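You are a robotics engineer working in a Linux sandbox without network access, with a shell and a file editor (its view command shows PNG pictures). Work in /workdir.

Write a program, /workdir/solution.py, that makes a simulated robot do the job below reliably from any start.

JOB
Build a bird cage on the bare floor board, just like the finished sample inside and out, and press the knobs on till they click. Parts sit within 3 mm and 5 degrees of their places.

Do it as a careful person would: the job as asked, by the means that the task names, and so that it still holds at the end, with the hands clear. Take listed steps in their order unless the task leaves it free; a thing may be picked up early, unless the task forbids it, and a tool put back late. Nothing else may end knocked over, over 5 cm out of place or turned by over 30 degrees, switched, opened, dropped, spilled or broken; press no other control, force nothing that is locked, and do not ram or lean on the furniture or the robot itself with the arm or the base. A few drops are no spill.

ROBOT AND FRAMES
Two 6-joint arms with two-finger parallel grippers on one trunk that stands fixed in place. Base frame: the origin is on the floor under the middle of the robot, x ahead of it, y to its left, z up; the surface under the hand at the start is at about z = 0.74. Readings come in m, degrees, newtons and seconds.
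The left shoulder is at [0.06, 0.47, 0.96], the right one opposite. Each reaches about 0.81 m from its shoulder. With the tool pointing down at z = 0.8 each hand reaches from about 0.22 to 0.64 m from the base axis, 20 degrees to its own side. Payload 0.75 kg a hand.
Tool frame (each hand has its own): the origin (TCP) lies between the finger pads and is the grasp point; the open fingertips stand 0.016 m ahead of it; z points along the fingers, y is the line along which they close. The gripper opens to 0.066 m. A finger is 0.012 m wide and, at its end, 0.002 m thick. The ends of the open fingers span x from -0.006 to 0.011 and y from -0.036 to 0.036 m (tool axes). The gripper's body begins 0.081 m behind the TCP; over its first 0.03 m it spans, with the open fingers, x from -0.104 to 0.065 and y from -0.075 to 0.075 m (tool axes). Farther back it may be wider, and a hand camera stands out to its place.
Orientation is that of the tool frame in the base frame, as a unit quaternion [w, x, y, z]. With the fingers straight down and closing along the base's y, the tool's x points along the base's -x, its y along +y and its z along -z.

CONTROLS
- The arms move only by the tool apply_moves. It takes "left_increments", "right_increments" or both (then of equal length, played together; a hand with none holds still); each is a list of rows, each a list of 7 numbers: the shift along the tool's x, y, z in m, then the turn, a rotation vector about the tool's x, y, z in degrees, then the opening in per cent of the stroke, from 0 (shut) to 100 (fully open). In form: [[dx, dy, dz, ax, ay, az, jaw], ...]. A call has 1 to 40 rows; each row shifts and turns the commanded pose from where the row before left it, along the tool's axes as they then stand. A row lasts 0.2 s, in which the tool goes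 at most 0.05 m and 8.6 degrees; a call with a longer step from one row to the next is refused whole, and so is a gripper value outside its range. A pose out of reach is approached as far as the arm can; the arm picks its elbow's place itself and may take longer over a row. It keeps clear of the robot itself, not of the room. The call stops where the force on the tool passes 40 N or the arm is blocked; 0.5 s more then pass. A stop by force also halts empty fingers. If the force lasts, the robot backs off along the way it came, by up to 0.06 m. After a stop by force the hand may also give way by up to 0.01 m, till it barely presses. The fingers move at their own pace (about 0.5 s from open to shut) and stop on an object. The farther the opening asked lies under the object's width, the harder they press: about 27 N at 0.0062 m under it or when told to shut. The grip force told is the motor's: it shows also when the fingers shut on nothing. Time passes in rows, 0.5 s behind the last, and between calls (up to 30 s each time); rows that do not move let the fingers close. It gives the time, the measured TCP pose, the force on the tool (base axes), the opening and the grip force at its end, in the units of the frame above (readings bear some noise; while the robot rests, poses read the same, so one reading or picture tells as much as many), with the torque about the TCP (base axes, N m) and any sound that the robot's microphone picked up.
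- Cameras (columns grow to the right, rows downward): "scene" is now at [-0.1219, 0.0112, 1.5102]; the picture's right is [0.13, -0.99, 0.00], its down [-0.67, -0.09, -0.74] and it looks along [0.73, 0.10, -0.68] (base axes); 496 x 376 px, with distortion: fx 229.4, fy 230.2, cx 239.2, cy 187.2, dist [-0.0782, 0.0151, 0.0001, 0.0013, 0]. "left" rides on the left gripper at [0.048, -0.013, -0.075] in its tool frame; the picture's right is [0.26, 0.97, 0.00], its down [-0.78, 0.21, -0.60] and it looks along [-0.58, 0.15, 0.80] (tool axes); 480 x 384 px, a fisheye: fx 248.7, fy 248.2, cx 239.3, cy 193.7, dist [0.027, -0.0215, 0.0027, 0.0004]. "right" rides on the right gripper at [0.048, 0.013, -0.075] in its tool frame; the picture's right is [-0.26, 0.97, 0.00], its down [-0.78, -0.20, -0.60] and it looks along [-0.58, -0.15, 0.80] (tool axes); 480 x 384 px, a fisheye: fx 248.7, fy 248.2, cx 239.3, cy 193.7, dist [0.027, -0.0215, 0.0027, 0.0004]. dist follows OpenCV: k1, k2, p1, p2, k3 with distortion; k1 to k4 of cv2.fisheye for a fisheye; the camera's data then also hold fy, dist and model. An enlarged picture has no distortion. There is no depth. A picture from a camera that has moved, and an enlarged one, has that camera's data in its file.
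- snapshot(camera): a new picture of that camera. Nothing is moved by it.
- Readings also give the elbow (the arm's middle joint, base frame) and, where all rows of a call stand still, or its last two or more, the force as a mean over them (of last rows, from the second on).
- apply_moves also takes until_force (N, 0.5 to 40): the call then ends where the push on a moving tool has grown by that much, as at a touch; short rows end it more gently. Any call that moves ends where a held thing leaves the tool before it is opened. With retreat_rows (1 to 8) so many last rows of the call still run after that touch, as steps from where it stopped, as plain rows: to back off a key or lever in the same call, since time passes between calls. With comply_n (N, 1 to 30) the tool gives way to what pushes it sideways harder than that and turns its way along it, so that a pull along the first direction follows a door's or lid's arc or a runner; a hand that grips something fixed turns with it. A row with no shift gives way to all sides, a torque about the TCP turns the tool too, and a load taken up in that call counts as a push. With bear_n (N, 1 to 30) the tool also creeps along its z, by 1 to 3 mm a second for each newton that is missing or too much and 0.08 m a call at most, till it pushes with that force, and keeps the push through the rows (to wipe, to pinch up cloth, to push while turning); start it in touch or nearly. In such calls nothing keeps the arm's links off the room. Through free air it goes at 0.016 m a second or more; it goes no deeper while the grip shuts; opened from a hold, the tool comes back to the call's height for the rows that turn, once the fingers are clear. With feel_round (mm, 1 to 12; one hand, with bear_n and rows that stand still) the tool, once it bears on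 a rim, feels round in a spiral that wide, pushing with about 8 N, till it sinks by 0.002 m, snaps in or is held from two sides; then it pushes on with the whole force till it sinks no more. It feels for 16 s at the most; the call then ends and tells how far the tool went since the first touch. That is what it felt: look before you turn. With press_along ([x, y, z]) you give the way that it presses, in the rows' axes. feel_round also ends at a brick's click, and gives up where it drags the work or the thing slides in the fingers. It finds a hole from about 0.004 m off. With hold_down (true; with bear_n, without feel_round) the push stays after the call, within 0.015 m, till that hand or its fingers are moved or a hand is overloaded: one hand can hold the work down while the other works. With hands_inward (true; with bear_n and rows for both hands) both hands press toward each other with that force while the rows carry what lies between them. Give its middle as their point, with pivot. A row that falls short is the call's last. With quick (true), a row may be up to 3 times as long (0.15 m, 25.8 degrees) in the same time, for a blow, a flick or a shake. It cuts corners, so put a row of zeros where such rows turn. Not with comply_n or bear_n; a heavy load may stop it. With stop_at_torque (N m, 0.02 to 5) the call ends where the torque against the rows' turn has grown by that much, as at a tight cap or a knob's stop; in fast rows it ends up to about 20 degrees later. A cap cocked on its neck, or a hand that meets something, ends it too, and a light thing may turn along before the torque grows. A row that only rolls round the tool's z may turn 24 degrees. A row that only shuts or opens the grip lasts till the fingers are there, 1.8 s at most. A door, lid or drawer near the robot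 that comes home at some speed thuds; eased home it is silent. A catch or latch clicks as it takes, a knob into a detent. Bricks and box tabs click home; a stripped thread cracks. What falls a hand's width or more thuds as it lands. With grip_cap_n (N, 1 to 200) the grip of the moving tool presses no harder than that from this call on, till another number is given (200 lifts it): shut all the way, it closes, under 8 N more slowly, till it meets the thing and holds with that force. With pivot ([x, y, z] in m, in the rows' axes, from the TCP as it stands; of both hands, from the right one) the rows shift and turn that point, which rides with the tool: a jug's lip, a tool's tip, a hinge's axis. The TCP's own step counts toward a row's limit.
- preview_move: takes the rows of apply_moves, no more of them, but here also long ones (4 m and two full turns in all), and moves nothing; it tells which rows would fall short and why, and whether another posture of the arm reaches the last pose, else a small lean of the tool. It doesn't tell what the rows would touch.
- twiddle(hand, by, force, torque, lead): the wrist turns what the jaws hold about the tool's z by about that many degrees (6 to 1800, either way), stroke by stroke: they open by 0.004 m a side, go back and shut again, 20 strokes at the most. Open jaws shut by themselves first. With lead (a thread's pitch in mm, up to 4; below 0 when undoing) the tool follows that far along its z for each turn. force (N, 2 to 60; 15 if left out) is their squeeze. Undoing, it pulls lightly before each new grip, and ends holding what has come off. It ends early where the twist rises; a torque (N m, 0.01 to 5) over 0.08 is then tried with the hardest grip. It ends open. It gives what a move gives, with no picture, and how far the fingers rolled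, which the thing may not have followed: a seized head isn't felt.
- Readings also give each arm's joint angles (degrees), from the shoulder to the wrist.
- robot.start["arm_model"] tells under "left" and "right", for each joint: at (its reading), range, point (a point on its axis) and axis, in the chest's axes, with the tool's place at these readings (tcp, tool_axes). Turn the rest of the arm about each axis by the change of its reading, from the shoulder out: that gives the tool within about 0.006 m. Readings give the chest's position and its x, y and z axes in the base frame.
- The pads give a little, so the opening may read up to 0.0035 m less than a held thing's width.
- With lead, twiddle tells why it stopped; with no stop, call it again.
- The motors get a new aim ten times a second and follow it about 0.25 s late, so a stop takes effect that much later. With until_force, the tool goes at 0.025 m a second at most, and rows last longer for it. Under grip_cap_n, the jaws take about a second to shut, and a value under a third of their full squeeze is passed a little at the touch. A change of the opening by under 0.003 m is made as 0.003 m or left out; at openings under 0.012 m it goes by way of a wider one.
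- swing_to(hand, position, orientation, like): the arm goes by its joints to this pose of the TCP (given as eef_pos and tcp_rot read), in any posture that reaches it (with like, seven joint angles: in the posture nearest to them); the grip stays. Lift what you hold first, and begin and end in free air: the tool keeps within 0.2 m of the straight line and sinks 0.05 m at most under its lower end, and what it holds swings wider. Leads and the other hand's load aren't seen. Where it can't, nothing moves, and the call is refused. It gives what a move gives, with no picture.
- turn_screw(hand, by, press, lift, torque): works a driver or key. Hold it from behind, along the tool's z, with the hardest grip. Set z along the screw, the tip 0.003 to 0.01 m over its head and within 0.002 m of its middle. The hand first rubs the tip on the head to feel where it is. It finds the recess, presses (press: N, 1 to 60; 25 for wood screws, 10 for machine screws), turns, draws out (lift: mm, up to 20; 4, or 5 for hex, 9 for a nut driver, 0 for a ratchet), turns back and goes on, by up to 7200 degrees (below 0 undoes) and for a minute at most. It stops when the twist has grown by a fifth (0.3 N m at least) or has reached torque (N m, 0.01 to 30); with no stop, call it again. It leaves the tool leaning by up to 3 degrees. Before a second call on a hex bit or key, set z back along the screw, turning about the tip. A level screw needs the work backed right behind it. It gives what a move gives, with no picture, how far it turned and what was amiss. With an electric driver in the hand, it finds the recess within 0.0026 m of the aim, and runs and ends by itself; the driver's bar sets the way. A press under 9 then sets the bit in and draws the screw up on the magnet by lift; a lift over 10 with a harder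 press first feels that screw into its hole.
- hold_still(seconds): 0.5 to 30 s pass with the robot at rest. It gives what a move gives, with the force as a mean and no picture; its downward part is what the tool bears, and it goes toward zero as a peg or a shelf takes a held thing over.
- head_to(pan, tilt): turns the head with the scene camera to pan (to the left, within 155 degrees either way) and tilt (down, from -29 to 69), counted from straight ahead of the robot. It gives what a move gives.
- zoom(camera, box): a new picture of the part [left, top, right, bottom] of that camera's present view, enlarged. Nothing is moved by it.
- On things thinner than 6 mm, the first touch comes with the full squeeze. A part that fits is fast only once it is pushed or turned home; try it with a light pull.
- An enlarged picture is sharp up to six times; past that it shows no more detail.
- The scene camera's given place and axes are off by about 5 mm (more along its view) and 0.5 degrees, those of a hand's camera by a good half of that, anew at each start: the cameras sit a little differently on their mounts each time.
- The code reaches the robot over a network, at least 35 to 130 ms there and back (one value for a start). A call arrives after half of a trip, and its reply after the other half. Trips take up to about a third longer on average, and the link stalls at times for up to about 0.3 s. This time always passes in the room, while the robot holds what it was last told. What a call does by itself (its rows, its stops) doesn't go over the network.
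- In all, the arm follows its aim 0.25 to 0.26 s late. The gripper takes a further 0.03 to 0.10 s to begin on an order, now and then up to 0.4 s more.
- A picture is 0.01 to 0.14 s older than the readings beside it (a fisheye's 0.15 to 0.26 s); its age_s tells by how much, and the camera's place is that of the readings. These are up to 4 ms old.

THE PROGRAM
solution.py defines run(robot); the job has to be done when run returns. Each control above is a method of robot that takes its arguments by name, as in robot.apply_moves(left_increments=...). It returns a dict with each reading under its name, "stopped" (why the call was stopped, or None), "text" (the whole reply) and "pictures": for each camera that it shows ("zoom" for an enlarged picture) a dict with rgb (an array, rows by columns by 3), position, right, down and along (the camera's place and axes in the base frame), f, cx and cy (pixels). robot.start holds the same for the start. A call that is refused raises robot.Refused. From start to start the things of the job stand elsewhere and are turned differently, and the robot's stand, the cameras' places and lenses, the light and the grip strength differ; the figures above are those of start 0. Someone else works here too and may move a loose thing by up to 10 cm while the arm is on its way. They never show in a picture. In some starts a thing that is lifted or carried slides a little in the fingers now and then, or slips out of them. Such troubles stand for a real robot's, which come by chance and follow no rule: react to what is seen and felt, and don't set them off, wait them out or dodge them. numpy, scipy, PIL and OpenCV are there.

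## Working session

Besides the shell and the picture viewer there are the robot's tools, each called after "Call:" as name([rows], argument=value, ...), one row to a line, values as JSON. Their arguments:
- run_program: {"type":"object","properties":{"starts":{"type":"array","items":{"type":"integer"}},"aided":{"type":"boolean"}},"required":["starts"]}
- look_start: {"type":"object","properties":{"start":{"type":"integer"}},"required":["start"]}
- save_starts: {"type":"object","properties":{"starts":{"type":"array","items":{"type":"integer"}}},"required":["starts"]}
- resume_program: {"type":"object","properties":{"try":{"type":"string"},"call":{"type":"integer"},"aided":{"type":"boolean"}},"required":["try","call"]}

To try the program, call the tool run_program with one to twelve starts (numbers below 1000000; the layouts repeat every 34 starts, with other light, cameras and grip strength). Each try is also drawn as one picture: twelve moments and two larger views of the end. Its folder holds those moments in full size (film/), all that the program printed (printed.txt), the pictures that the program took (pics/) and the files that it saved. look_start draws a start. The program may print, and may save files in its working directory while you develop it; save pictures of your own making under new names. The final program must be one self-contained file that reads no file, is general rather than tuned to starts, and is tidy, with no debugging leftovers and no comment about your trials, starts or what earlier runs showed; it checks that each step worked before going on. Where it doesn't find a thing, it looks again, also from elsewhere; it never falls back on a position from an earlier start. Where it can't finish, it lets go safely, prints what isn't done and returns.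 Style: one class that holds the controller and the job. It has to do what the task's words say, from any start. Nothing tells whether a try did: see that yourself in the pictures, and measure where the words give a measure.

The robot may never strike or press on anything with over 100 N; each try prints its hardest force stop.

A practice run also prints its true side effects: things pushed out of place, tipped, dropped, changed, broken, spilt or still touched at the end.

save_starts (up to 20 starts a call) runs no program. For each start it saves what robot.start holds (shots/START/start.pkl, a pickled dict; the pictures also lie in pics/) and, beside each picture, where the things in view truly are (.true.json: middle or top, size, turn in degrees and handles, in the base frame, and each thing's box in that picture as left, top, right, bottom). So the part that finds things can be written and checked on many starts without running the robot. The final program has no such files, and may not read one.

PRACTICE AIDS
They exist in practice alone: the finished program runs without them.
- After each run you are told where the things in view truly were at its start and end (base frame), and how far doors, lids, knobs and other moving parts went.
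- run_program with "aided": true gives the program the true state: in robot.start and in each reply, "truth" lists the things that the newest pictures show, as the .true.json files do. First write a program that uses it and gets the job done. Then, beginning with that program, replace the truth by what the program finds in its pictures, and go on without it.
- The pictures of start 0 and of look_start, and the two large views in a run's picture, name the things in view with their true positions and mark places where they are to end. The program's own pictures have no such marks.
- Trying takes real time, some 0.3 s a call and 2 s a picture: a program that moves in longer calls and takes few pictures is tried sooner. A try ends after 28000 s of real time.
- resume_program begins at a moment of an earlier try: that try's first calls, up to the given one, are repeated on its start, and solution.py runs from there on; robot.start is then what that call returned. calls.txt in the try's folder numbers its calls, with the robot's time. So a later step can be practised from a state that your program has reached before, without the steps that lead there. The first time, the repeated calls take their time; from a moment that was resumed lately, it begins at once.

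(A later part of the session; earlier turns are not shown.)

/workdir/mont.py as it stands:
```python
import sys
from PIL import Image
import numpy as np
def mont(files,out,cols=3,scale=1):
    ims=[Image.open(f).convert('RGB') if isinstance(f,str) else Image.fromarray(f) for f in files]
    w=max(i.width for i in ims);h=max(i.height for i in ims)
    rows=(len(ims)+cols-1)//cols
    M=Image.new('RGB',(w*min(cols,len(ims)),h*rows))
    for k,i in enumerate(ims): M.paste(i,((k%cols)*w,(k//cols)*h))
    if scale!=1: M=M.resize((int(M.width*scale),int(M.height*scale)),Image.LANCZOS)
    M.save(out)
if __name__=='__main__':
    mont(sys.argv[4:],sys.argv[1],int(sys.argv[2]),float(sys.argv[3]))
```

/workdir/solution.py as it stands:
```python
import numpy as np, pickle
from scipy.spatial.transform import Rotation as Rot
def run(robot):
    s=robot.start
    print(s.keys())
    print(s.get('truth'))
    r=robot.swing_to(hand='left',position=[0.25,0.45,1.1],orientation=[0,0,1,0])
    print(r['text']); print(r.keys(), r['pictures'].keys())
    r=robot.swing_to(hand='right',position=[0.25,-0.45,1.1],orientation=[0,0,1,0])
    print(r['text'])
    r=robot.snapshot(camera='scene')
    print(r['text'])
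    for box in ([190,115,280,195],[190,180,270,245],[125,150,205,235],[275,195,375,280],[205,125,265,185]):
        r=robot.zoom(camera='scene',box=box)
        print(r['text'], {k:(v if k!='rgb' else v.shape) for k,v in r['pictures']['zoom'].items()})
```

View /workdir/v/m.png

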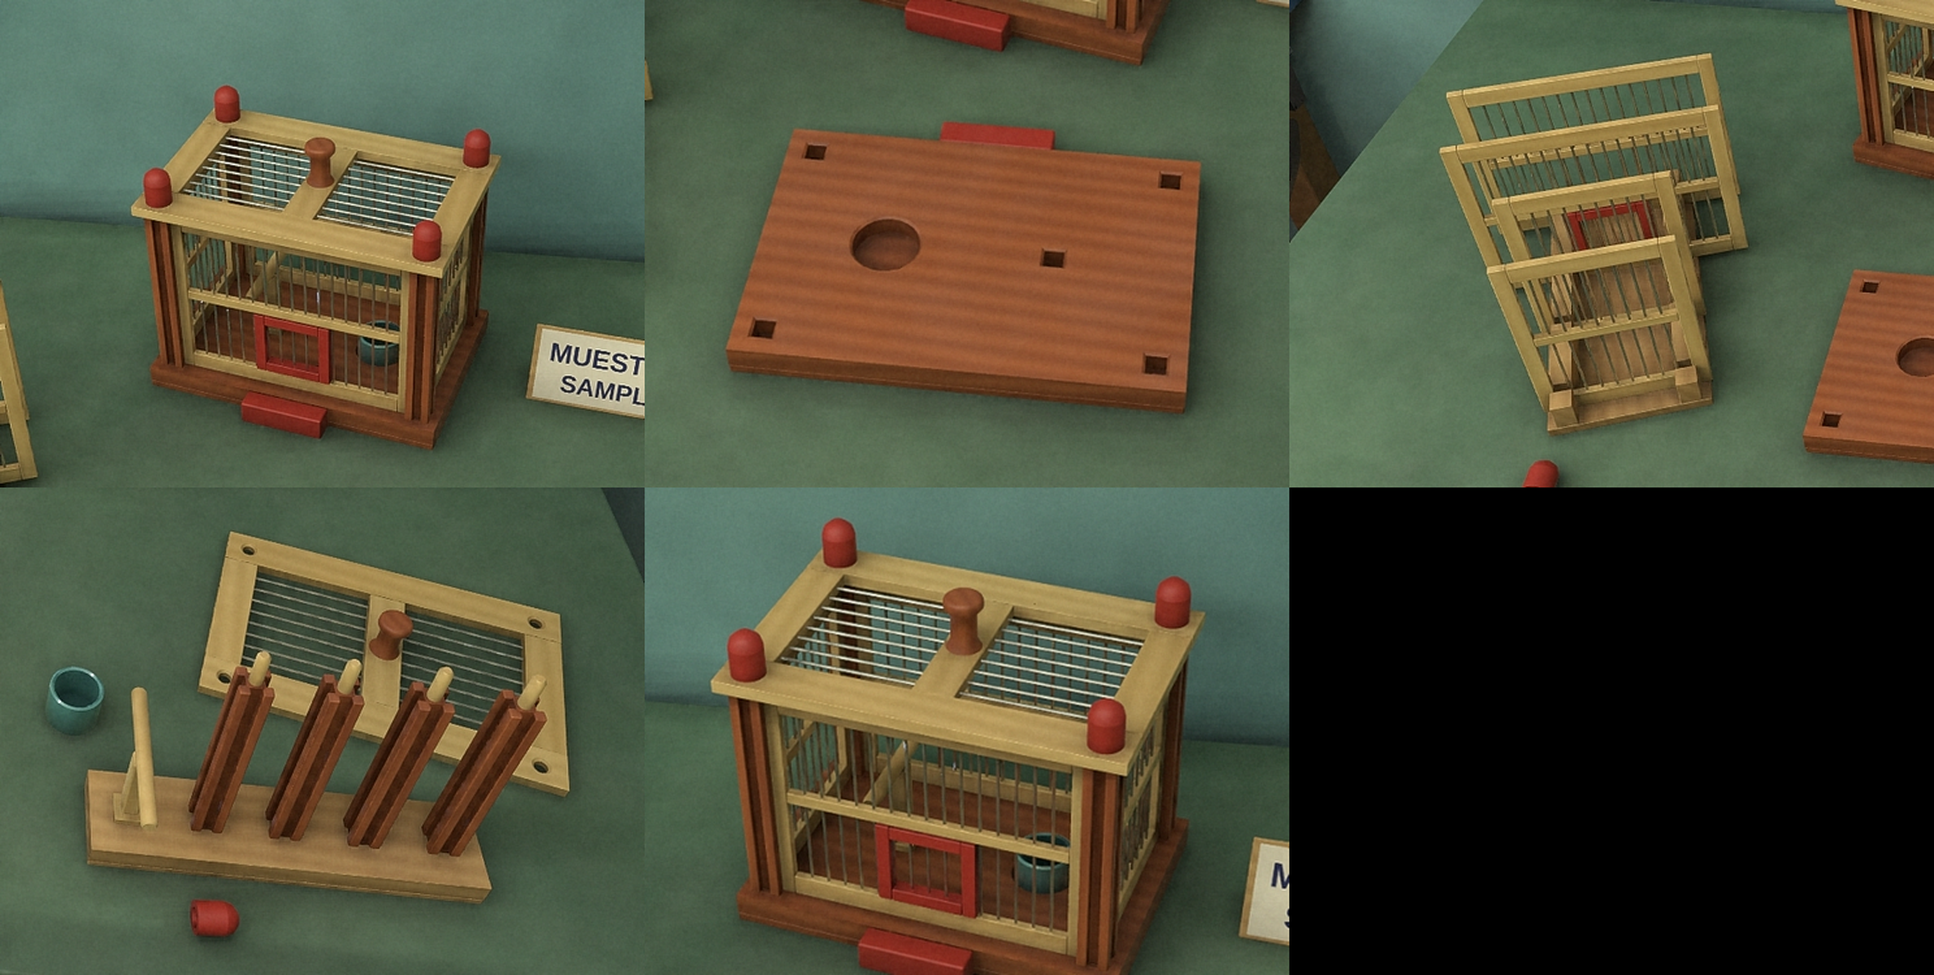

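View /workdir/runs/004_start0/film.png

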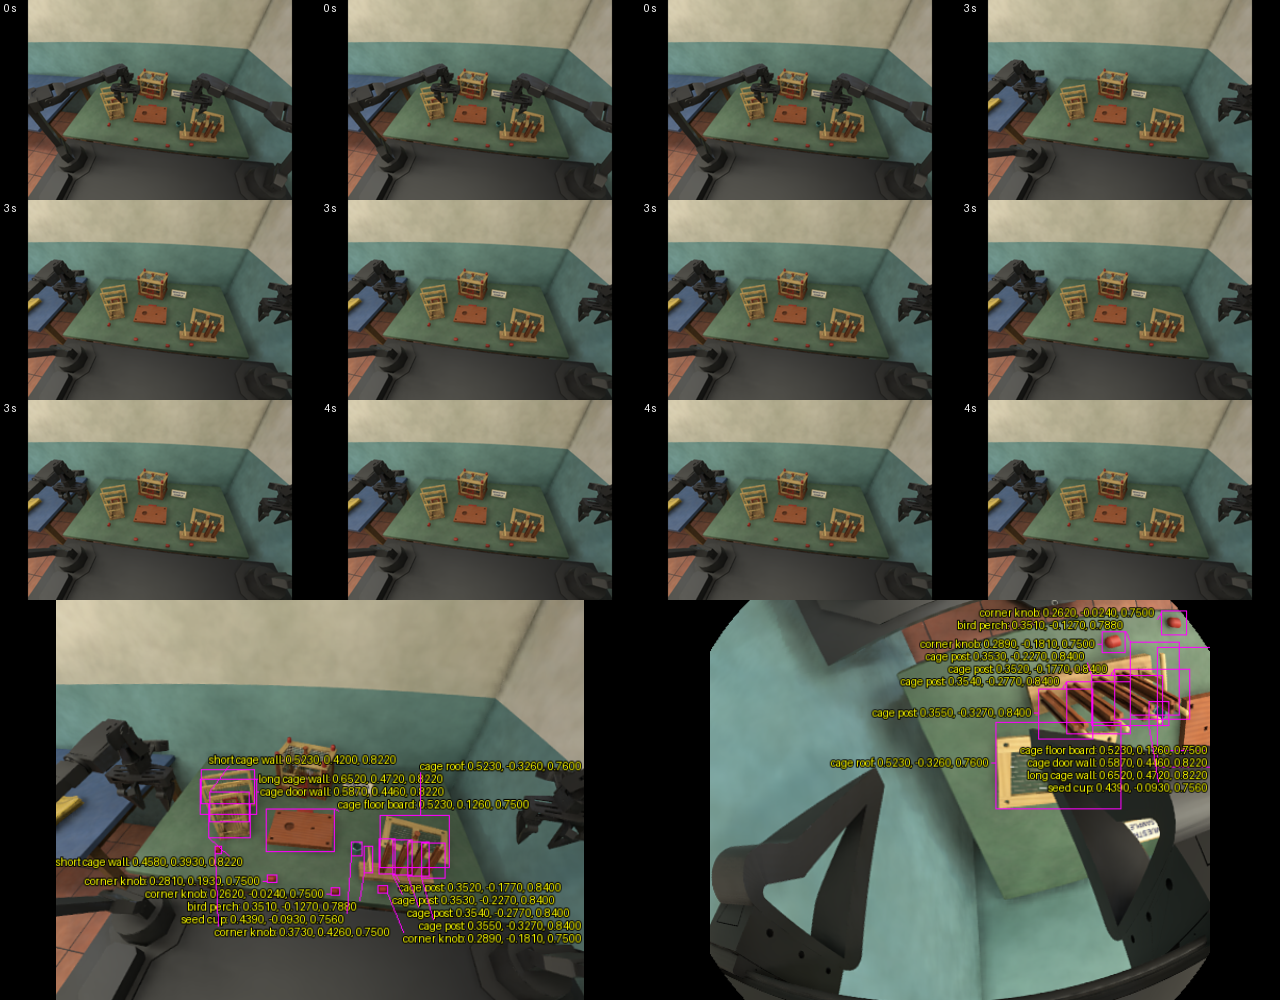

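```bash
cd /workdir; cat > lay.py <<'E'
import json,pickle,numpy as np
def layout(s):
    T={}
    for c in ['scene','left','right']:
        for t in json.load(open(f'/workdir/shots/{s%34}/pics/000_{c}.true.json'))['things']:
            T[(t['name'],tuple(t['centre']))]=t
    by={}
    for (n,c),t in T.items(): by.setdefault(n,[]).append(t)
    return by
E
cat > reach.py <<'E'
from lay import *
SL=np.array([.06,.47]);SR=np.array([.06,-.47])
def d(p): return np.linalg.norm(np.array(p[:2])-SL),np.linalg.norm(np.array(p[:2])-SR)
for s in range(34):
    L=layout(s);b=L['cage floor board'][0];a=np.radians(b['yaw']);R=np.array([[np.cos(a),-np.sin(a)],[np.sin(a),np.cos(a)]])
    c=np.array(b['centre'][:2])+R@[0,0.009]
    H=[c+R@[x*.107,y*.067] for x in(-1,1) for y in(-1,1)]
    f=lambda p:'%2d/%2d'%tuple(np.round(100*np.array(d(p))))
    print('%2d y%4d'%(s,b['yaw']),'ctr',f(c),'holes',' '.join(f(h) for h in H),'| perch',f(L['bird perch'][0]['centre']),'roof',f(L['cage roof'][0]['centre']),'long',f(L['long cage wall'][0]['centre']),'cup',f(L['seed cup'][0]['centre']),'kn',' '.join('%d'%(100*min(d(k['centre']))) for k in L['corner knob']))
E
python3 reach.py; python3 -c "
import pickle,numpy as np,cv2
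from PIL import Image
ims=[]
for s in range(12,34):
    st=pickle.load(open(f'shots/{s}/start.pkl','rb'))
    ims.append(st['pictures']['scene']['rgb'][40:300,60:440])
from mont import mont
mont(ims,'v/m.png',5)
"
```

```text
 0 y  91 ctr 57/75 holes 69/72 60/62 57/87 45/80 | perch 66/45 roof 92/48 long 59/111 cup 68/53 kn 35 48 31 36
 1 y-100 ctr 67/64 holes 56/70 67/77 69/51 79/60 | perch 73/38 roof 98/51 long 47/92 cup 56/50 kn 49 41 44 44
 2 y -90 ctr 73/66 holes 61/69 71/78 77/54 85/66 | perch 85/44 roof 100/67 long 68/94 cup 72/45 kn 50 52 59 62
 3 y  -9 ctr 54/78 holes 48/68 42/81 67/78 62/89 | perch 62/53 roof 87/57 long 50/100 cup 76/31 kn 27 37 42 35
 4 y -10 ctr 66/74 holes 60/63 53/75 78/76 73/86 | perch 62/48 roof 83/57 long 64/107 cup 97/39 kn 40 53 41 59
 5 y -88 ctr 70/58 holes 57/61 66/70 75/46 82/57 | perch 81/32 roof 103/55 long 61/92 cup 96/39 kn 53 42 44 68
 6 y -61 ctr 65/74 holes 53/72 59/84 73/65 78/78 | perch 70/44 roof 104/60 long 57/99 cup 59/55 kn 48 51 45 39
 7 y  -6 ctr 59/75 holes 54/64 46/76 71/76 65/87 | perch 63/54 roof 84/68 long 52/100 cup 51/56 kn 67 45 36 42
 8 y -92 ctr 65/64 holes 53/69 63/77 69/52 77/62 | perch 82/32 roof 100/52 long 51/89 cup 66/38 kn 43 53 48 43
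 9 y  29 ctr 64/73 holes 67/61 54/66 75/82 63/85 | perch 70/48 roof 92/62 long 65/105 cup 72/38 kn 35 41 49 48
10 y -89 ctr 64/74 holes 52/78 64/86 67/61 76/72 | perch 71/52 roof 92/68 long 63/112 cup 78/38 kn 56 43 51 48
11 y  90 ctr 59/78 holes 70/75 60/65 59/90 47/83 | perch 70/47 roof 86/64 long 52/106 cup 41/69 kn 36 58 54 28
12 y  -5 ctr 65/71 holes 61/59 52/70 77/73 70/83 | perch 76/42 roof 98/62 long 65/104 cup 92/26 kn 43 49 40 51
13 y -92 ctr 59/68 holes 47/73 58/80 63/55 71/64 | perch 70/49 roof 99/59 long 54/94 cup 76/34 kn 68 53 44 30
14 y -88 ctr 58/68 holes 46/73 56/80 62/55 71/65 | perch 73/39 roof 87/56 long 48/98 cup 71/74 kn 40 26 38 51
15 y-167 ctr 67/69 holes 69/81 79/75 56/64 68/56 | perch 70/42 roof 96/59 long 56/101 cup 58/52 kn 53 57 52 48
16 y  55 ctr 61/66 holes 71/56 58/55 67/77 54/76 | perch 75/37 roof 97/56 long 61/98 cup 81/43 kn 38 39 40 45
17 y 176 ctr 62/72 holes 68/84 75/74 49/72 58/61 | perch 71/46 roof 100/62 long 56/98 cup 54/57 kn 29 51 66 33
18 y-138 ctr 66/70 holes 61/82 74/81 59/61 72/60 | perch 74/44 roof 97/59 long 52/98 cup 79/32 kn 49 54 39 42
19 y 177 ctr 68/60 holes 72/73 81/64 56/59 67/48 | perch 71/37 roof 101/53 long 54/91 cup 58/49 kn 48 50 43 48
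20 y  -3 ctr 66/61 holes 65/49 54/60 78/64 70/73 | perch 75/43 roof 103/52 long 62/98 cup 50/73 kn 33 58 53 52
21 y 162 ctr 61/66 holes 69/77 74/66 49/70 56/57 | perch 76/34 roof 100/53 long 55/96 cup 72/50 kn 52 43 48 56
22 y-175 ctr 67/73 holes 71/85 79/78 55/70 65/60 | perch 73/49 roof 87/67 long 60/99 cup 60/54 kn 48 45 60 40
23 y  87 ctr 63/72 holes 75/69 66/60 64/85 52/77 | perch 72/43 roof 90/59 long 58/104 cup 56/61 kn 41 45 38 48
24 y 179 ctr 65/63 holes 69/76 78/67 53/62 64/51 | perch 68/43 roof 103/54 long 57/103 cup 50/59 kn 51 58 40 55
25 y -94 ctr 68/82 holes 58/87 70/94 68/70 79/79 | perch 67/58 roof 96/66 long 61/111 cup 56/63 kn 49 54 35 44
26 y -90 ctr 67/71 holes 56/75 67/83 71/59 80/69 | perch 71/47 roof 96/58 long 61/100 cup 55/54 kn 51 70 52 49
27 y-175 ctr 67/66 holes 70/79 79/71 55/64 66/54 | perch 76/40 roof 96/57 long 57/98 cup 64/46 kn 27 54 44 27
28 y -66 ctr 66/77 holes 53/75 61/87 73/67 78/80 | perch 79/51 roof 100/66 long 59/104 cup 69/51 kn 46 34 57 39
29 y  90 ctr 67/72 holes 79/70 70/60 66/85 55/76 | perch 78/46 roof 102/66 long 67/100 cup 76/58 kn 48 38 56 31
30 y 162 ctr 68/65 holes 75/76 81/66 55/67 63/55 | perch 75/45 roof 105/60 long 59/96 cup 72/37 kn 48 43 30 48
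31 y -76 ctr 55/71 holes 43/74 52/83 61/59 68/71 | perch 67/46 roof 86/60 long 52/104 cup 25/86 kn 37 43 34 26
32 y -91 ctr 66/63 holes 54/67 64/75 70/50 79/61 | perch 77/41 roof 107/54 long 55/100 cup 64/46 kn 54 53 45 65
33 y-101 ctr 58/67 holes 47/74 59/80 60/54 70/61 | perch 68/39 roof 94/51 long 55/99 cup 71/49 kn 28 28 35 47
```

View /workdir/v/m.png

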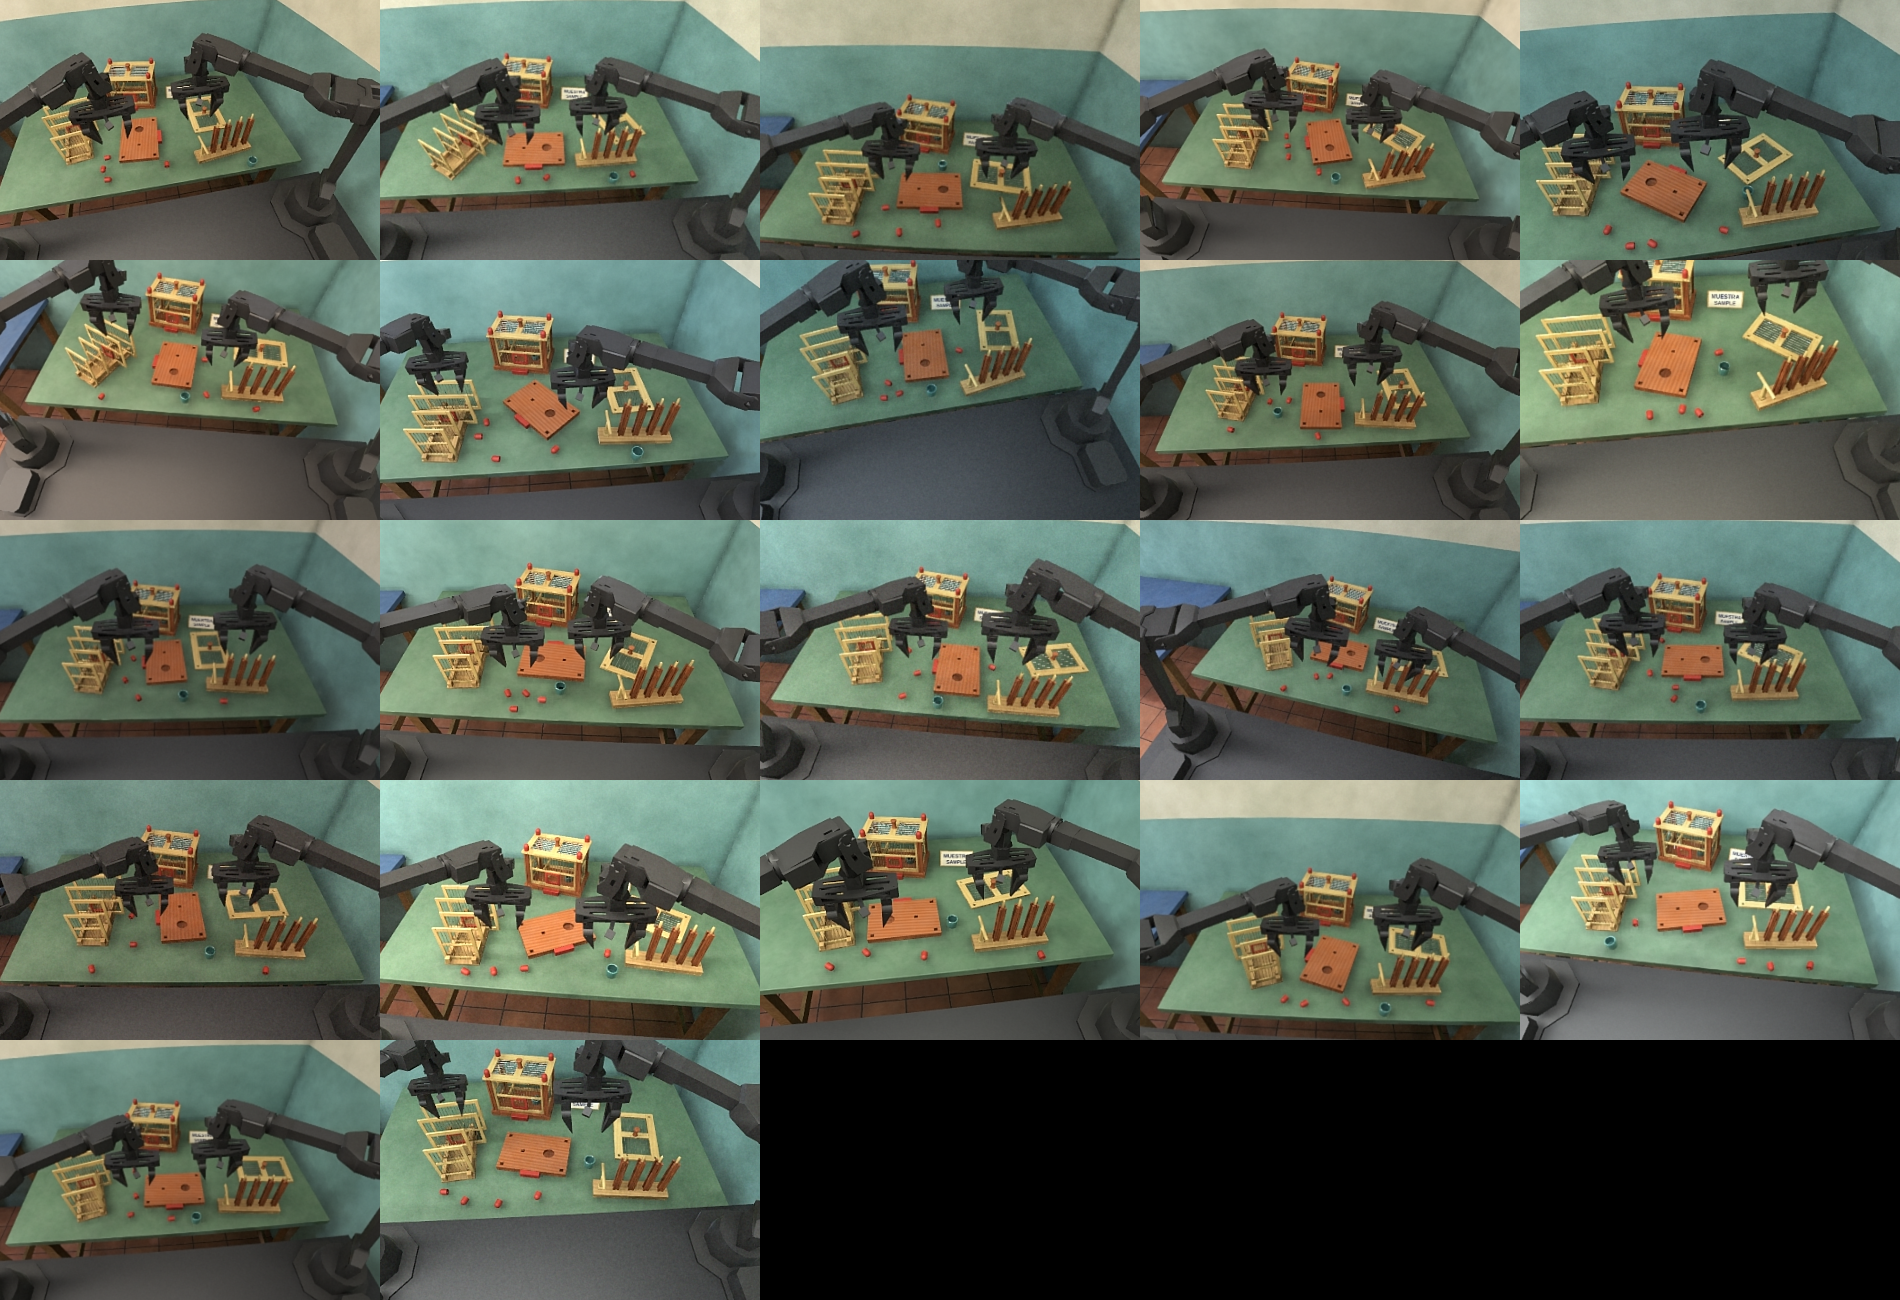

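```bash
cd /workdir; mkdir -p src; cat > src/kin.py <<'E'
import numpy as np, cv2, pickle, time
from scipy.spatial.transform import Rotation as Rot
def rot(v): return cv2.Rodrigues(np.asarray(v,float))[0]
def rotvec(R): return Rot.from_matrix(R).as_rotvec()
def Rx(a): return rot([a,0,0])
def Ry(a): return rot([0,a,0])
def Rz(a): return rot([0,0,a])
def pose(R=None,p=(0,0,0)):
    T=np.eye(4)
    if R is not None: T[:3,:3]=R
    T[:3,3]=p
    return T
def inv(T): return pose(T[:3,:3].T,-T[:3,:3].T@T[:3,3])
D=np.pi/180
def tool_R(az,pitch,roll=0):
    "az: heading, pitch: below horizontal (90 = down)"
    return Rz(az*D)@Ry((90+pitch)*D)@Rz(roll*D)
SH={'left':np.array([.06,.47,.96]),'right':np.array([.06,-.47,.96])}
SG={'left':-1,'right':1}
def fk(h,q):
    s=SG[h];q=np.radians(q)
    R=Rz(s*q[0])@Ry(q[1]);e=SH[h]+R@[.06,0,.3]
    R=R@Ry(q[2]);w=e+R@[0,0,.3]
    R=R@Rz(s*q[3])@Ry(q[4])@Rz(s*q[5])
    return pose(R,w+R@[0,0,.2])
class Dev:
    def __init__(s,robot):
        s.r=robot;s.last=robot.start;s.log=[];s.cmd={h:s.read(h) for h in SH};s.jaw={h:100 for h in SH};s.t0=time.time()
    def call(s,name,**k):
        t=time.time()
        r=getattr(s.r,name)(**k)
        if 'left_eef_pos' in r: s.last=r
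        s.log.append((name,k,{a:b for a,b in r.items() if a!='pictures'},r.get('pictures'),{a:b for a,b in s.last.items() if a not in('pictures','text')},time.time()-t))
        return r
    def read(s,h):
        q=s.last[h+'_tcp_rot']
        return pose(Rot.from_quat(q,scalar_first=True).as_matrix(),s.last[h+'_eef_pos'])
    def swing(s,h,T,**k):
        r=s.call('swing_to',hand=h,position=T[:3,3].tolist(),orientation=Rot.from_matrix(T[:3,:3]).as_quat(scalar_first=True).tolist(),**k)
        s.cmd[h]=T.copy();return r
    def move(s,h,T,jaw=None,step=.03,turn=7,extra=0,**k):
        if jaw is not None: s.jaw[h]=jaw
        A=s.cmd[h];w=rotvec(A[:3,:3].T@T[:3,:3]);d=T[:3,3]-A[:3,3]
        n=int(max(1,np.ceil(np.linalg.norm(d)/step),np.ceil(np.linalg.norm(w)/D/turn)))
        rows=[[*((A[:3,:3]@rot(w*i/n)).T@d/n),*(w/n/D),s.jaw[h]] for i in range(n)]+[[0]*6+[s.jaw[h]]]*extra
        r=s.call('apply_moves',**{h+'_increments':[[float(x) for x in a] for a in rows]},**k)
        s.cmd[h]=T.copy();return r
    def err(s,h):
        T=s.read(h);C=s.cmd[h]
        return np.round((T[:3,3]-C[:3,3])*1e3,1),np.round(rotvec(T[:3,:3]@C[:3,:3].T)/D,2)
    def save(s): pickle.dump(s.log,open('log.pkl','wb'))
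E
cat > e1.py <<'E'
def run(robot):
    d=Dev(robot)
    for h in SH:
        q=np.array(robot.start[h+'_joint angles'])[[0,1,3,4,5,6]]
        print(np.round(fk(h,q)-d.read(h),4))
    d.swing('right',pose(tool_R(0,90),[.25,-.45,1.1]))
    h='left'
    r=d.move(h,pose(tool_R(-30,90),[.45,.12,.98]));print(r['text'],list(r['pictures']),d.err(h))
    d.call('snapshot',camera=h)
    r=d.move(h,pose(tool_R(-30,90),[.45,.12,.90]));print(d.err(h))
    d.call('snapshot',camera=h)
    r=d.move(h,pose(tool_R(-30,90),[.45,.12,.90]));print(d.err(h))
    r=d.move(h,pose(tool_R(-30,90),[.45,.12,.90]));print(d.err(h))
    for i in range(6):
        r=d.move(h,pose(tool_R(-30,90),[.451+i*.001,.12,.90]));print(d.err(h))
    for i in range(6):
        r=d.move(h,pose(tool_R(-30,90),[.455-i*.001,.12,.90]));print(d.err(h))
    for i in range(4):
        r=d.move(h,pose(tool_R(-30,90),[.45,.121+i*.001,.90]));print(d.err(h))
    r=d.call('zoom',camera=h,box=[120,20,360,212]);print(r['text'],{k:v for k,v in r['pictures']['zoom'].items() if k!='rgb'})
    r=d.call('zoom',camera=h,box=[0,0,480,384]);print(r['text'],{k:v for k,v in r['pictures']['zoom'].items() if k!='rgb'})
    r=d.call('zoom',camera=h,box=[0,0,120,96]);print(r['text'],{k:v for k,v in r['pictures']['zoom'].items() if k!='rgb'})
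    print([(l[0],round(l[-1],2)) for l in d.log])
    d.save()
E
cat src/kin.py e1.py > solution.py
```

```text
(no output)
```

Call:
run_program(starts=[0], aided=true)

```text
start 0: the program ran to its end; ended at 19 s after 26 calls; force stops 0; side effects: none; picture: runs/005_start0/film.png
truly, at the start (base frame, m): cage floor board middle [0.523, 0.126, 0.75], turned 91.0 degrees; cage post middle [0.352, -0.177, 0.84], turned -89.0 degrees; cage post middle [0.353, -0.227, 0.84], turned -89.0 degrees; cage post middle [0.354, -0.277, 0.84], turned -89.0 degrees; cage post middle [0.355, -0.327, 0.84], turned -89.0 degrees; short cage wall middle [0.458, 0.393, 0.822], turned -68.0 degrees; short cage wall middle [0.523, 0.42, 0.822], turned -68.0 degrees; cage door wall middle [0.587, 0.446, 0.822], turned -68.0 degrees; long cage wall middle [0.652, 0.472, 0.822], turned -68.0 degrees; bird perch middle [0.351, -0.127, 0.788], turned -89.0 degrees; seed cup middle [0.439, -0.093, 0.756], turned -95.0 degrees; cage roof middle [0.523, -0.326, 0.76], turned 77.0 degrees; corner knob middle [0.281, 0.193, 0.75], turned -108.0 degrees; corner knob middle [0.262, -0.024, 0.75], turned -94.0 degrees; corner knob middle [0.373, 0.426, 0.75], turned 6.0 degrees; corner knob middle [0.289, -0.181, 0.75], turned -85.0 degrees
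truly, at the end (base frame, m): cage floor board middle [0.523, 0.126, 0.75], turned 91.0 degrees; cage post middle [0.352, -0.177, 0.84], turned -89.0 degrees; cage post middle [0.353, -0.227, 0.84], turned -89.0 degrees; cage post middle [0.354, -0.277, 0.84], turned -89.0 degrees; cage post middle [0.355, -0.327, 0.84], turned -89.0 degrees; short cage wall middle [0.458, 0.393, 0.822], turned -68.0 degrees; short cage wall middle [0.523, 0.42, 0.822], turned -68.0 degrees; cage door wall middle [0.587, 0.446, 0.822], turned -68.0 degrees; long cage wall middle [0.652, 0.472, 0.822], turned -68.0 degrees; bird perch middle [0.351, -0.127, 0.788], turned -89.0 degrees; seed cup middle [0.439, -0.093, 0.756], turned -95.0 degrees; cage roof middle [0.523, -0.326, 0.76], turned 77.0 degrees; corner knob middle [0.281, 0.193, 0.75], turned -108.0 degrees; corner knob middle [0.262, -0.024, 0.75], turned -94.0 degrees; corner knob middle [0.373, 0.426, 0.75], turned 6.0 degrees; corner knob middle [0.289, -0.181, 0.75], turned -85.0 degrees
 -0.3]), array([0.03, 0.11, 0.34]))
(array([ 2.1, -1.1,  5.7]), array([-0.37, -0.49,  0.34]))
(array([ 1.5, -0.9,  3.9]), array([-0.34, -0.38,  0.34]))
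(array([ 1.4, -0.9,  3.7]), array([-0.34, -0.38,  0.34]))
(array([ 0.2, -0.8,  1.9]), array([-0.28, -0.16,  0.34]))
(array([-0.9, -0.6,  1.2]), array([-0.03, -0.11,  0.2 ]))
(array([-1.9, -0.6,  0.1]), array([0.  , 0.  , 0.09]))
(array([-1.7, -0.4,  0.2]), array([-0.03, -0.11,  0.09]))
(array([-1.8,  0. ,  1. ]), array([-0.03, -0.11,  0.09]))
(array([-1.6, -0.9,  0.4]), array([0.  , 0.  , 0.09]))
(array([-0.5, -1. ,  0.4]), array([0.  , 0.  , 0.09]))
(array([ 0.5, -0.9,  0.4]), array([0.  , 0.  , 0.09]))
(array([ 1. , -0.5, -0.6]), array([0.03, 0.11, 0.09]))
(array([ 1.9, -0.5, -0.7]), array([0.03, 0.11, 0.09]))
(array([ 1.8,  0.2, -3.4]), array([0.17, 0.19, 0.09]))
(array([ 1.7,  0.6, -5.6]), array([0.34, 0.38, 0.09]))
(array([ 1.2, -0.1, -6.5]), array([0.37, 0.49, 0.09]))
(array([ 1.1, -1. , -6.5]), array([0.37, 0.49, 0.09]))
(array([ 0.4, -0.9, -7.8]), array([0.62, 0.55, 0.09]))
(array([ 0. , -1.5, -9.2]), array([0.68, 0.77, 0.09]))
1.52 times; it has an f, cx and cy of its own {'position': array([0.4024, 0.1352, 0.9654]), 'right': array([0.2607, 0.9654, 0.0095]), 'down': array([ 0.7815, -0.2168,  0.5849]), 'along': array([ 0.5668, -0.145 , -0.811 ]), 'f': 377.2, 'cx': 238.1, 'cy': 399.0, 'age_s': 0.191}
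0.45 times; it has an f, cx and cy of its own {'position': array([0.4024, 0.1352, 0.9654]), 'right': array([0.2607, 0.9654, 0.0095]), 'down': array([ 0.7815, -0.2168,  0.5849]), 'along': array([ 0.5668, -0.145 , -0.811 ]), 'f': 111.9, 'cx': 239.8, 'cy': 239.8, 'age_s': 0.194}
1.14 times; it has an f, cx and cy of its own {'position': array([0.4023, 0.1352, 0.9654]), 'right': array([0.2607, 0.9654, 0.0095]), 'down': array([ 0.7815, -0.2168,  0.5849]), 'along': array([ 0.5668, -0.145 , -0.811 ]), 'f': 283.1, 'cx': 606.9, 'cy': 606.9, 'age_s': 0.174}
[('swing_to', 1.19), ('apply_moves', 1.18), ('snapshot', 0.99), ('apply_moves', 0.78), ('snapshot', 0.85), ('apply_moves', 0.51), ('apply_moves', 0.75), ('apply_moves', 0.53), ('apply_moves', 0.51), ('apply_moves', 0.48), ('apply_moves', 0.48), ('apply_moves', 0.48), ('apply_moves', 0.46), ('apply_moves', 0.74), ('apply_moves', 0.47), ('apply_moves', 0.5), ('apply_moves', 0.5), ('apply_moves', 0.48), ('apply_moves', 0.49), ('apply_moves', 0.56), ('apply_moves', 0.72), ('apply_moves', 0.48), ('apply_moves', 0.49), ('zoom', 0.77), ('zoom', 0.77), ('zoom', 0.62)]
```

```bash
cd /workdir; ls runs/005_start0 runs/005_start0/pics; head -c 1800 runs/005_start0/printed.txt; python3 mont.py v/m.png 3 1.2 runs/005_start0/pics/00[1-9]*.png runs/005_start0/pics/02*.png
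```

```text
runs/005_start0:
calls.txt
film
film.png
log.pkl
pics
printed.txt
solution.py

runs/005_start0/pics:
000_left.json
000_left.png
000_right.json
000_right.png
000_scene.json
000_scene.png
003_left.json
003_left.png
005_left.json
005_left.png
027_zoom.json
027_zoom.png
028_zoom.json
028_zoom.png
029_zoom.json
029_zoom.png
[[ 0.     -0.0005 -0.0014  0.0005]
 [-0.0005  0.     -0.0008 -0.0001]
 [ 0.0014 -0.0008  0.     -0.0003]
 [ 0.      0.      0.      0.    ]]
[[ 0.      0.0005 -0.0011  0.0002]
 [ 0.0005 -0.     -0.0012  0.0003]
 [ 0.0011 -0.0012  0.     -0.0001]
 [ 0.      0.      0.      0.    ]]
time_s: 3.4
left_eef_pos: [0.4492, 0.1214, 0.9797]
left_tcp_rot: [-0.001, 0.256, 0.967, 0.0]
left_force: [-12.9, 12.1, -5.5]
left_torque: [-0.17, -0.08, 0.04]
left_gripper_width: 0.0659
left_grasp_force: 0.0
left_joint angles: [41.8, 35.6, 0.0, 52.5, 0.0, 92.0, 12.1]
left_elbow: [0.2261, 0.3208, 1.1691]
right_eef_pos: [0.2519, -0.4499, 1.0984]
right_tcp_rot: [-0.003, -0.001, 1.0, -0.001]
right_force: [6.1, 1.8, 3.7]
right_torque: [-0.07, -0.3, -0.02]
right_gripper_width: 0.0659
right_grasp_force: 0.1
right_joint angles: [6.0, -30.7, 0.0, 111.1, -0.1, 99.9, 5.9]
right_elbow: [-0.041, -0.4808, 1.2481]
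left joints allow a turn about the tool's z of: [180.0, -160.0]
chest position: [-0.0002, 0.0, 0.9599]
chest axes: [[1.0, 0.0, 0.0], [0.0, 1.0, 0.0], [0.0, 0.0, 1.0]]
head pan, tilt: [7.5, 42.5] [] (array([-0.8,  1.4, -0.3]), array([0.03, 0.11, 0.34]))
(array([ 2.1, -1.1,  5.7]), array([-0.37, -0.49,  0.34]))
(array([ 1.5, -0.9,  3.9]), array([-0.34, -0.38,  0.34]))
(array([ 1.4, -0.9,  3.7]), array([-0.34, -0.38,  0.34]))
(array([ 0.2, -0.8,  1.9]), array([-0.28, -0.16,  0.34]))
(array([-0.9, -0.6,  1.2]), array([-0.03, -0.11,  0.2 ]))
(array([-1.9, -0.6,  0.1]), array([0.  , 0.  , 0.09]))
(array([-1.7, -0.4,  0.2]), array([-0.03, -0.11,  0.09]))
(array([-1.8,  0. ,  1. ]), array([-0.03, -0.11,  0.09]))
(array([-1.6, -0.9,  0.4]), array([0.  , 0.  , 0.09]))
(array([-0.5, -1. ,  0.4]), array([0.  , 0.  , 0.09]))
(array([ 0.5, -0.9,  0.4]), array([0.  , 0.  , 0.09]))
(array([ 1. , -0.5, -0.6]), arra
```

View /workdir/v/m.png

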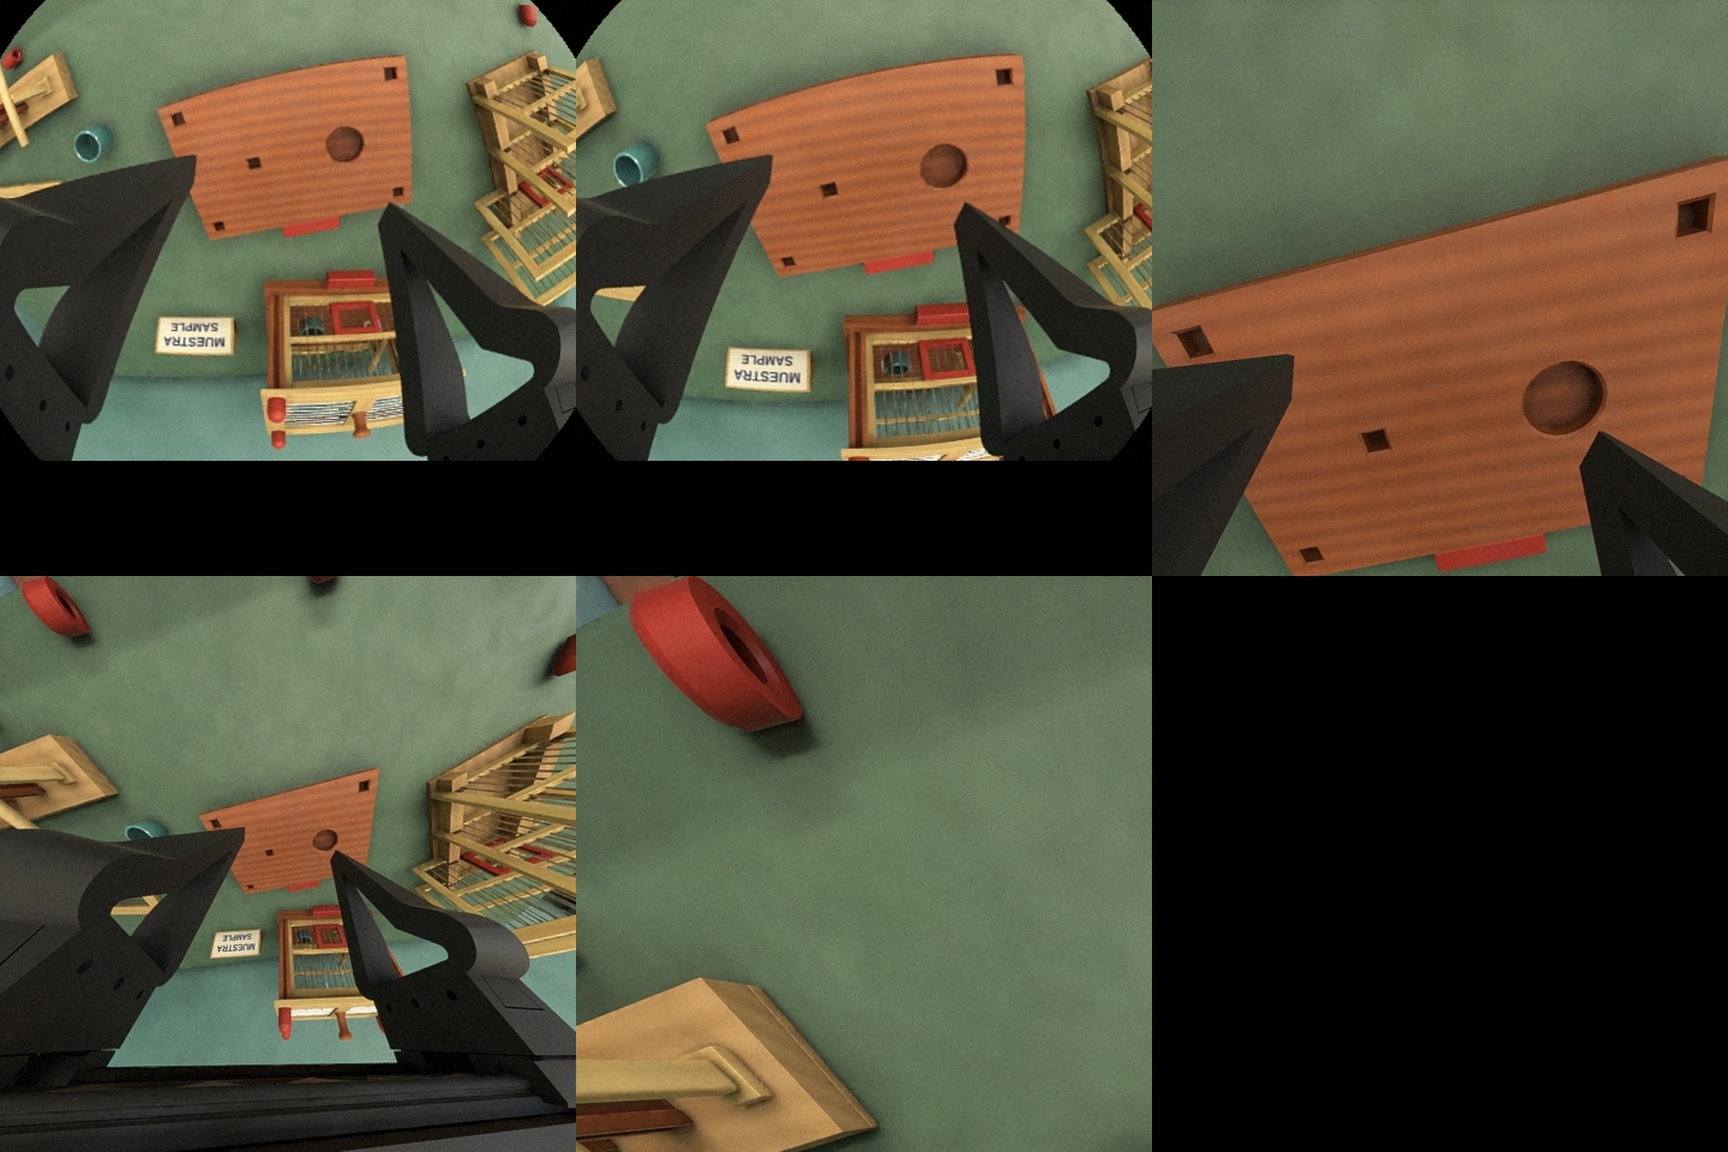

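```bash
cd /workdir; cat >> src/kin.py <<'E'
def cam_T(p): return pose(np.array([p['right'],p['down'],p['along']],float).T,p['position'])
def proj_raw(p,X,T=None):
    T=cam_T(p) if T is None else T
    c=(np.atleast_2d(X)-T[:3,3])@T[:3,:3]
    if p.get('model')=='fisheye':
        r=np.hypot(c[:,0],c[:,1])+1e-12;t=np.arctan2(r,c[:,2]);k=p['dist']
        g=t*(1+k[0]*t**2+k[1]*t**4+k[2]*t**6+k[3]*t**8)/r
        x,y=c[:,0]*g,c[:,1]*g
    else:
        x,y=c[:,0]/c[:,2],c[:,1]/c[:,2]
        if p.get('model')=='radial':
            k=p['dist'];r=x*x+y*y;g=1+k[0]*r+k[1]*r*r
            x,y=x*g+2*k[2]*x*y+k[3]*(r+2*x*x),y*g+k[2]*(r+2*y*y)+2*k[3]*x*y
    return np.stack([p['f']*x+p['cx'],p.get('fy',p['f'])*y+p['cy']],1)
def zoom_at(d,cam,X,half):
    p=d.r.start['pictures'][cam]
    if cam=='scene': T=cam_T(p)
    else:
        s=d.r.start
        T0=pose(Rot.from_quat(s[cam+'_tcp_rot'],scalar_first=True).as_matrix(),s[cam+'_eef_pos'])
        T=d.read(cam)@inv(T0)@cam_T(p)
    u,v=proj_raw(p,X,T)[0];H,W=p['rgb'].shape[:2]
    u=np.clip(u,half,W-half);v=np.clip(v,half,H-half)
    return d.call('zoom',camera=cam,box=[int(u-half),int(v-half),int(u+half),int(v+half)])
def settle(d,h,T,n=3,**k):
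    d.move(h,T,**k)
    for i in range(n):
        M=d.read(h);C=d.cmd[h].copy()
        if np.linalg.norm(T[:3,3]-M[:3,3])<.001: break
        C[:3,3]+=T[:3,3]-M[:3,3]
        d.move(h,C)
    print('settle',h,np.round((d.read(h)[:3,3]-T[:3,3])*1e3,1),d.err(h),d.last['stopped'])
E
cat > e2.py <<'E'
def run(robot):
    d=Dev(robot)
    h='right'
    d.swing('left',pose(tool_R(0,90),[.3,.45,1.1]))
    settle(d,h,pose(tool_R(1,90),[.39,-.19,.99]))
    d.call('snapshot',camera=h)
    zoom_at(d,h,[.352,-.177,.915],45)
    zoom_at(d,h,[.351,-.127,.8],80)
    zoom_at(d,h,[.289,-.181,.75],45)
    settle(d,h,pose(tool_R(1,90),[.53,-.33,.99]))
    settle(d,h,pose(tool_R(1,90),[.53,-.33,.89]))
    d.call('snapshot',camera=h)
    zoom_at(d,h,[.523,-.326,.75],140)
    zoom_at(d,h,[.48,-.21,.75],45)
    settle(d,h,pose(tool_R(1,90),[.53,-.33,.99]))
    settle(d,h,pose(tool_R(1,90),[.352,-.177,.99]),jaw=65)
    d.call('snapshot',camera=h)
    settle(d,h,pose(tool_R(1,90),[.352,-.177,.90]),jaw=65)
    d.call('snapshot',camera=h)
    r=d.move(h,d.cmd[h],jaw=0,extra=3);print(r['text'])
    d.call('snapshot',camera=h)
    settle(d,h,pose(tool_R(1,90),[.352,-.177,1.10]))
    d.call('snapshot',camera=h)
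    print([t for t in d.last['truth'] if 'post' in t['name']])
    settle(d,h,pose(tool_R(1,90),[.40,-.0,1.03]))
    settle(d,'left',pose(tool_R(-90,50),[.40,.08,.90]))
    d.call('snapshot',camera='left')
    zoom_at(d,'left',[.4,0,.885],60)
    zoom_at(d,'scene',[.4,0,.885],35)
    zoom_at(d,'scene',[.4,0,.96],60)
    d.save()
E
cat src/kin.py e2.py > solution.py
```

```text
(no output)
```

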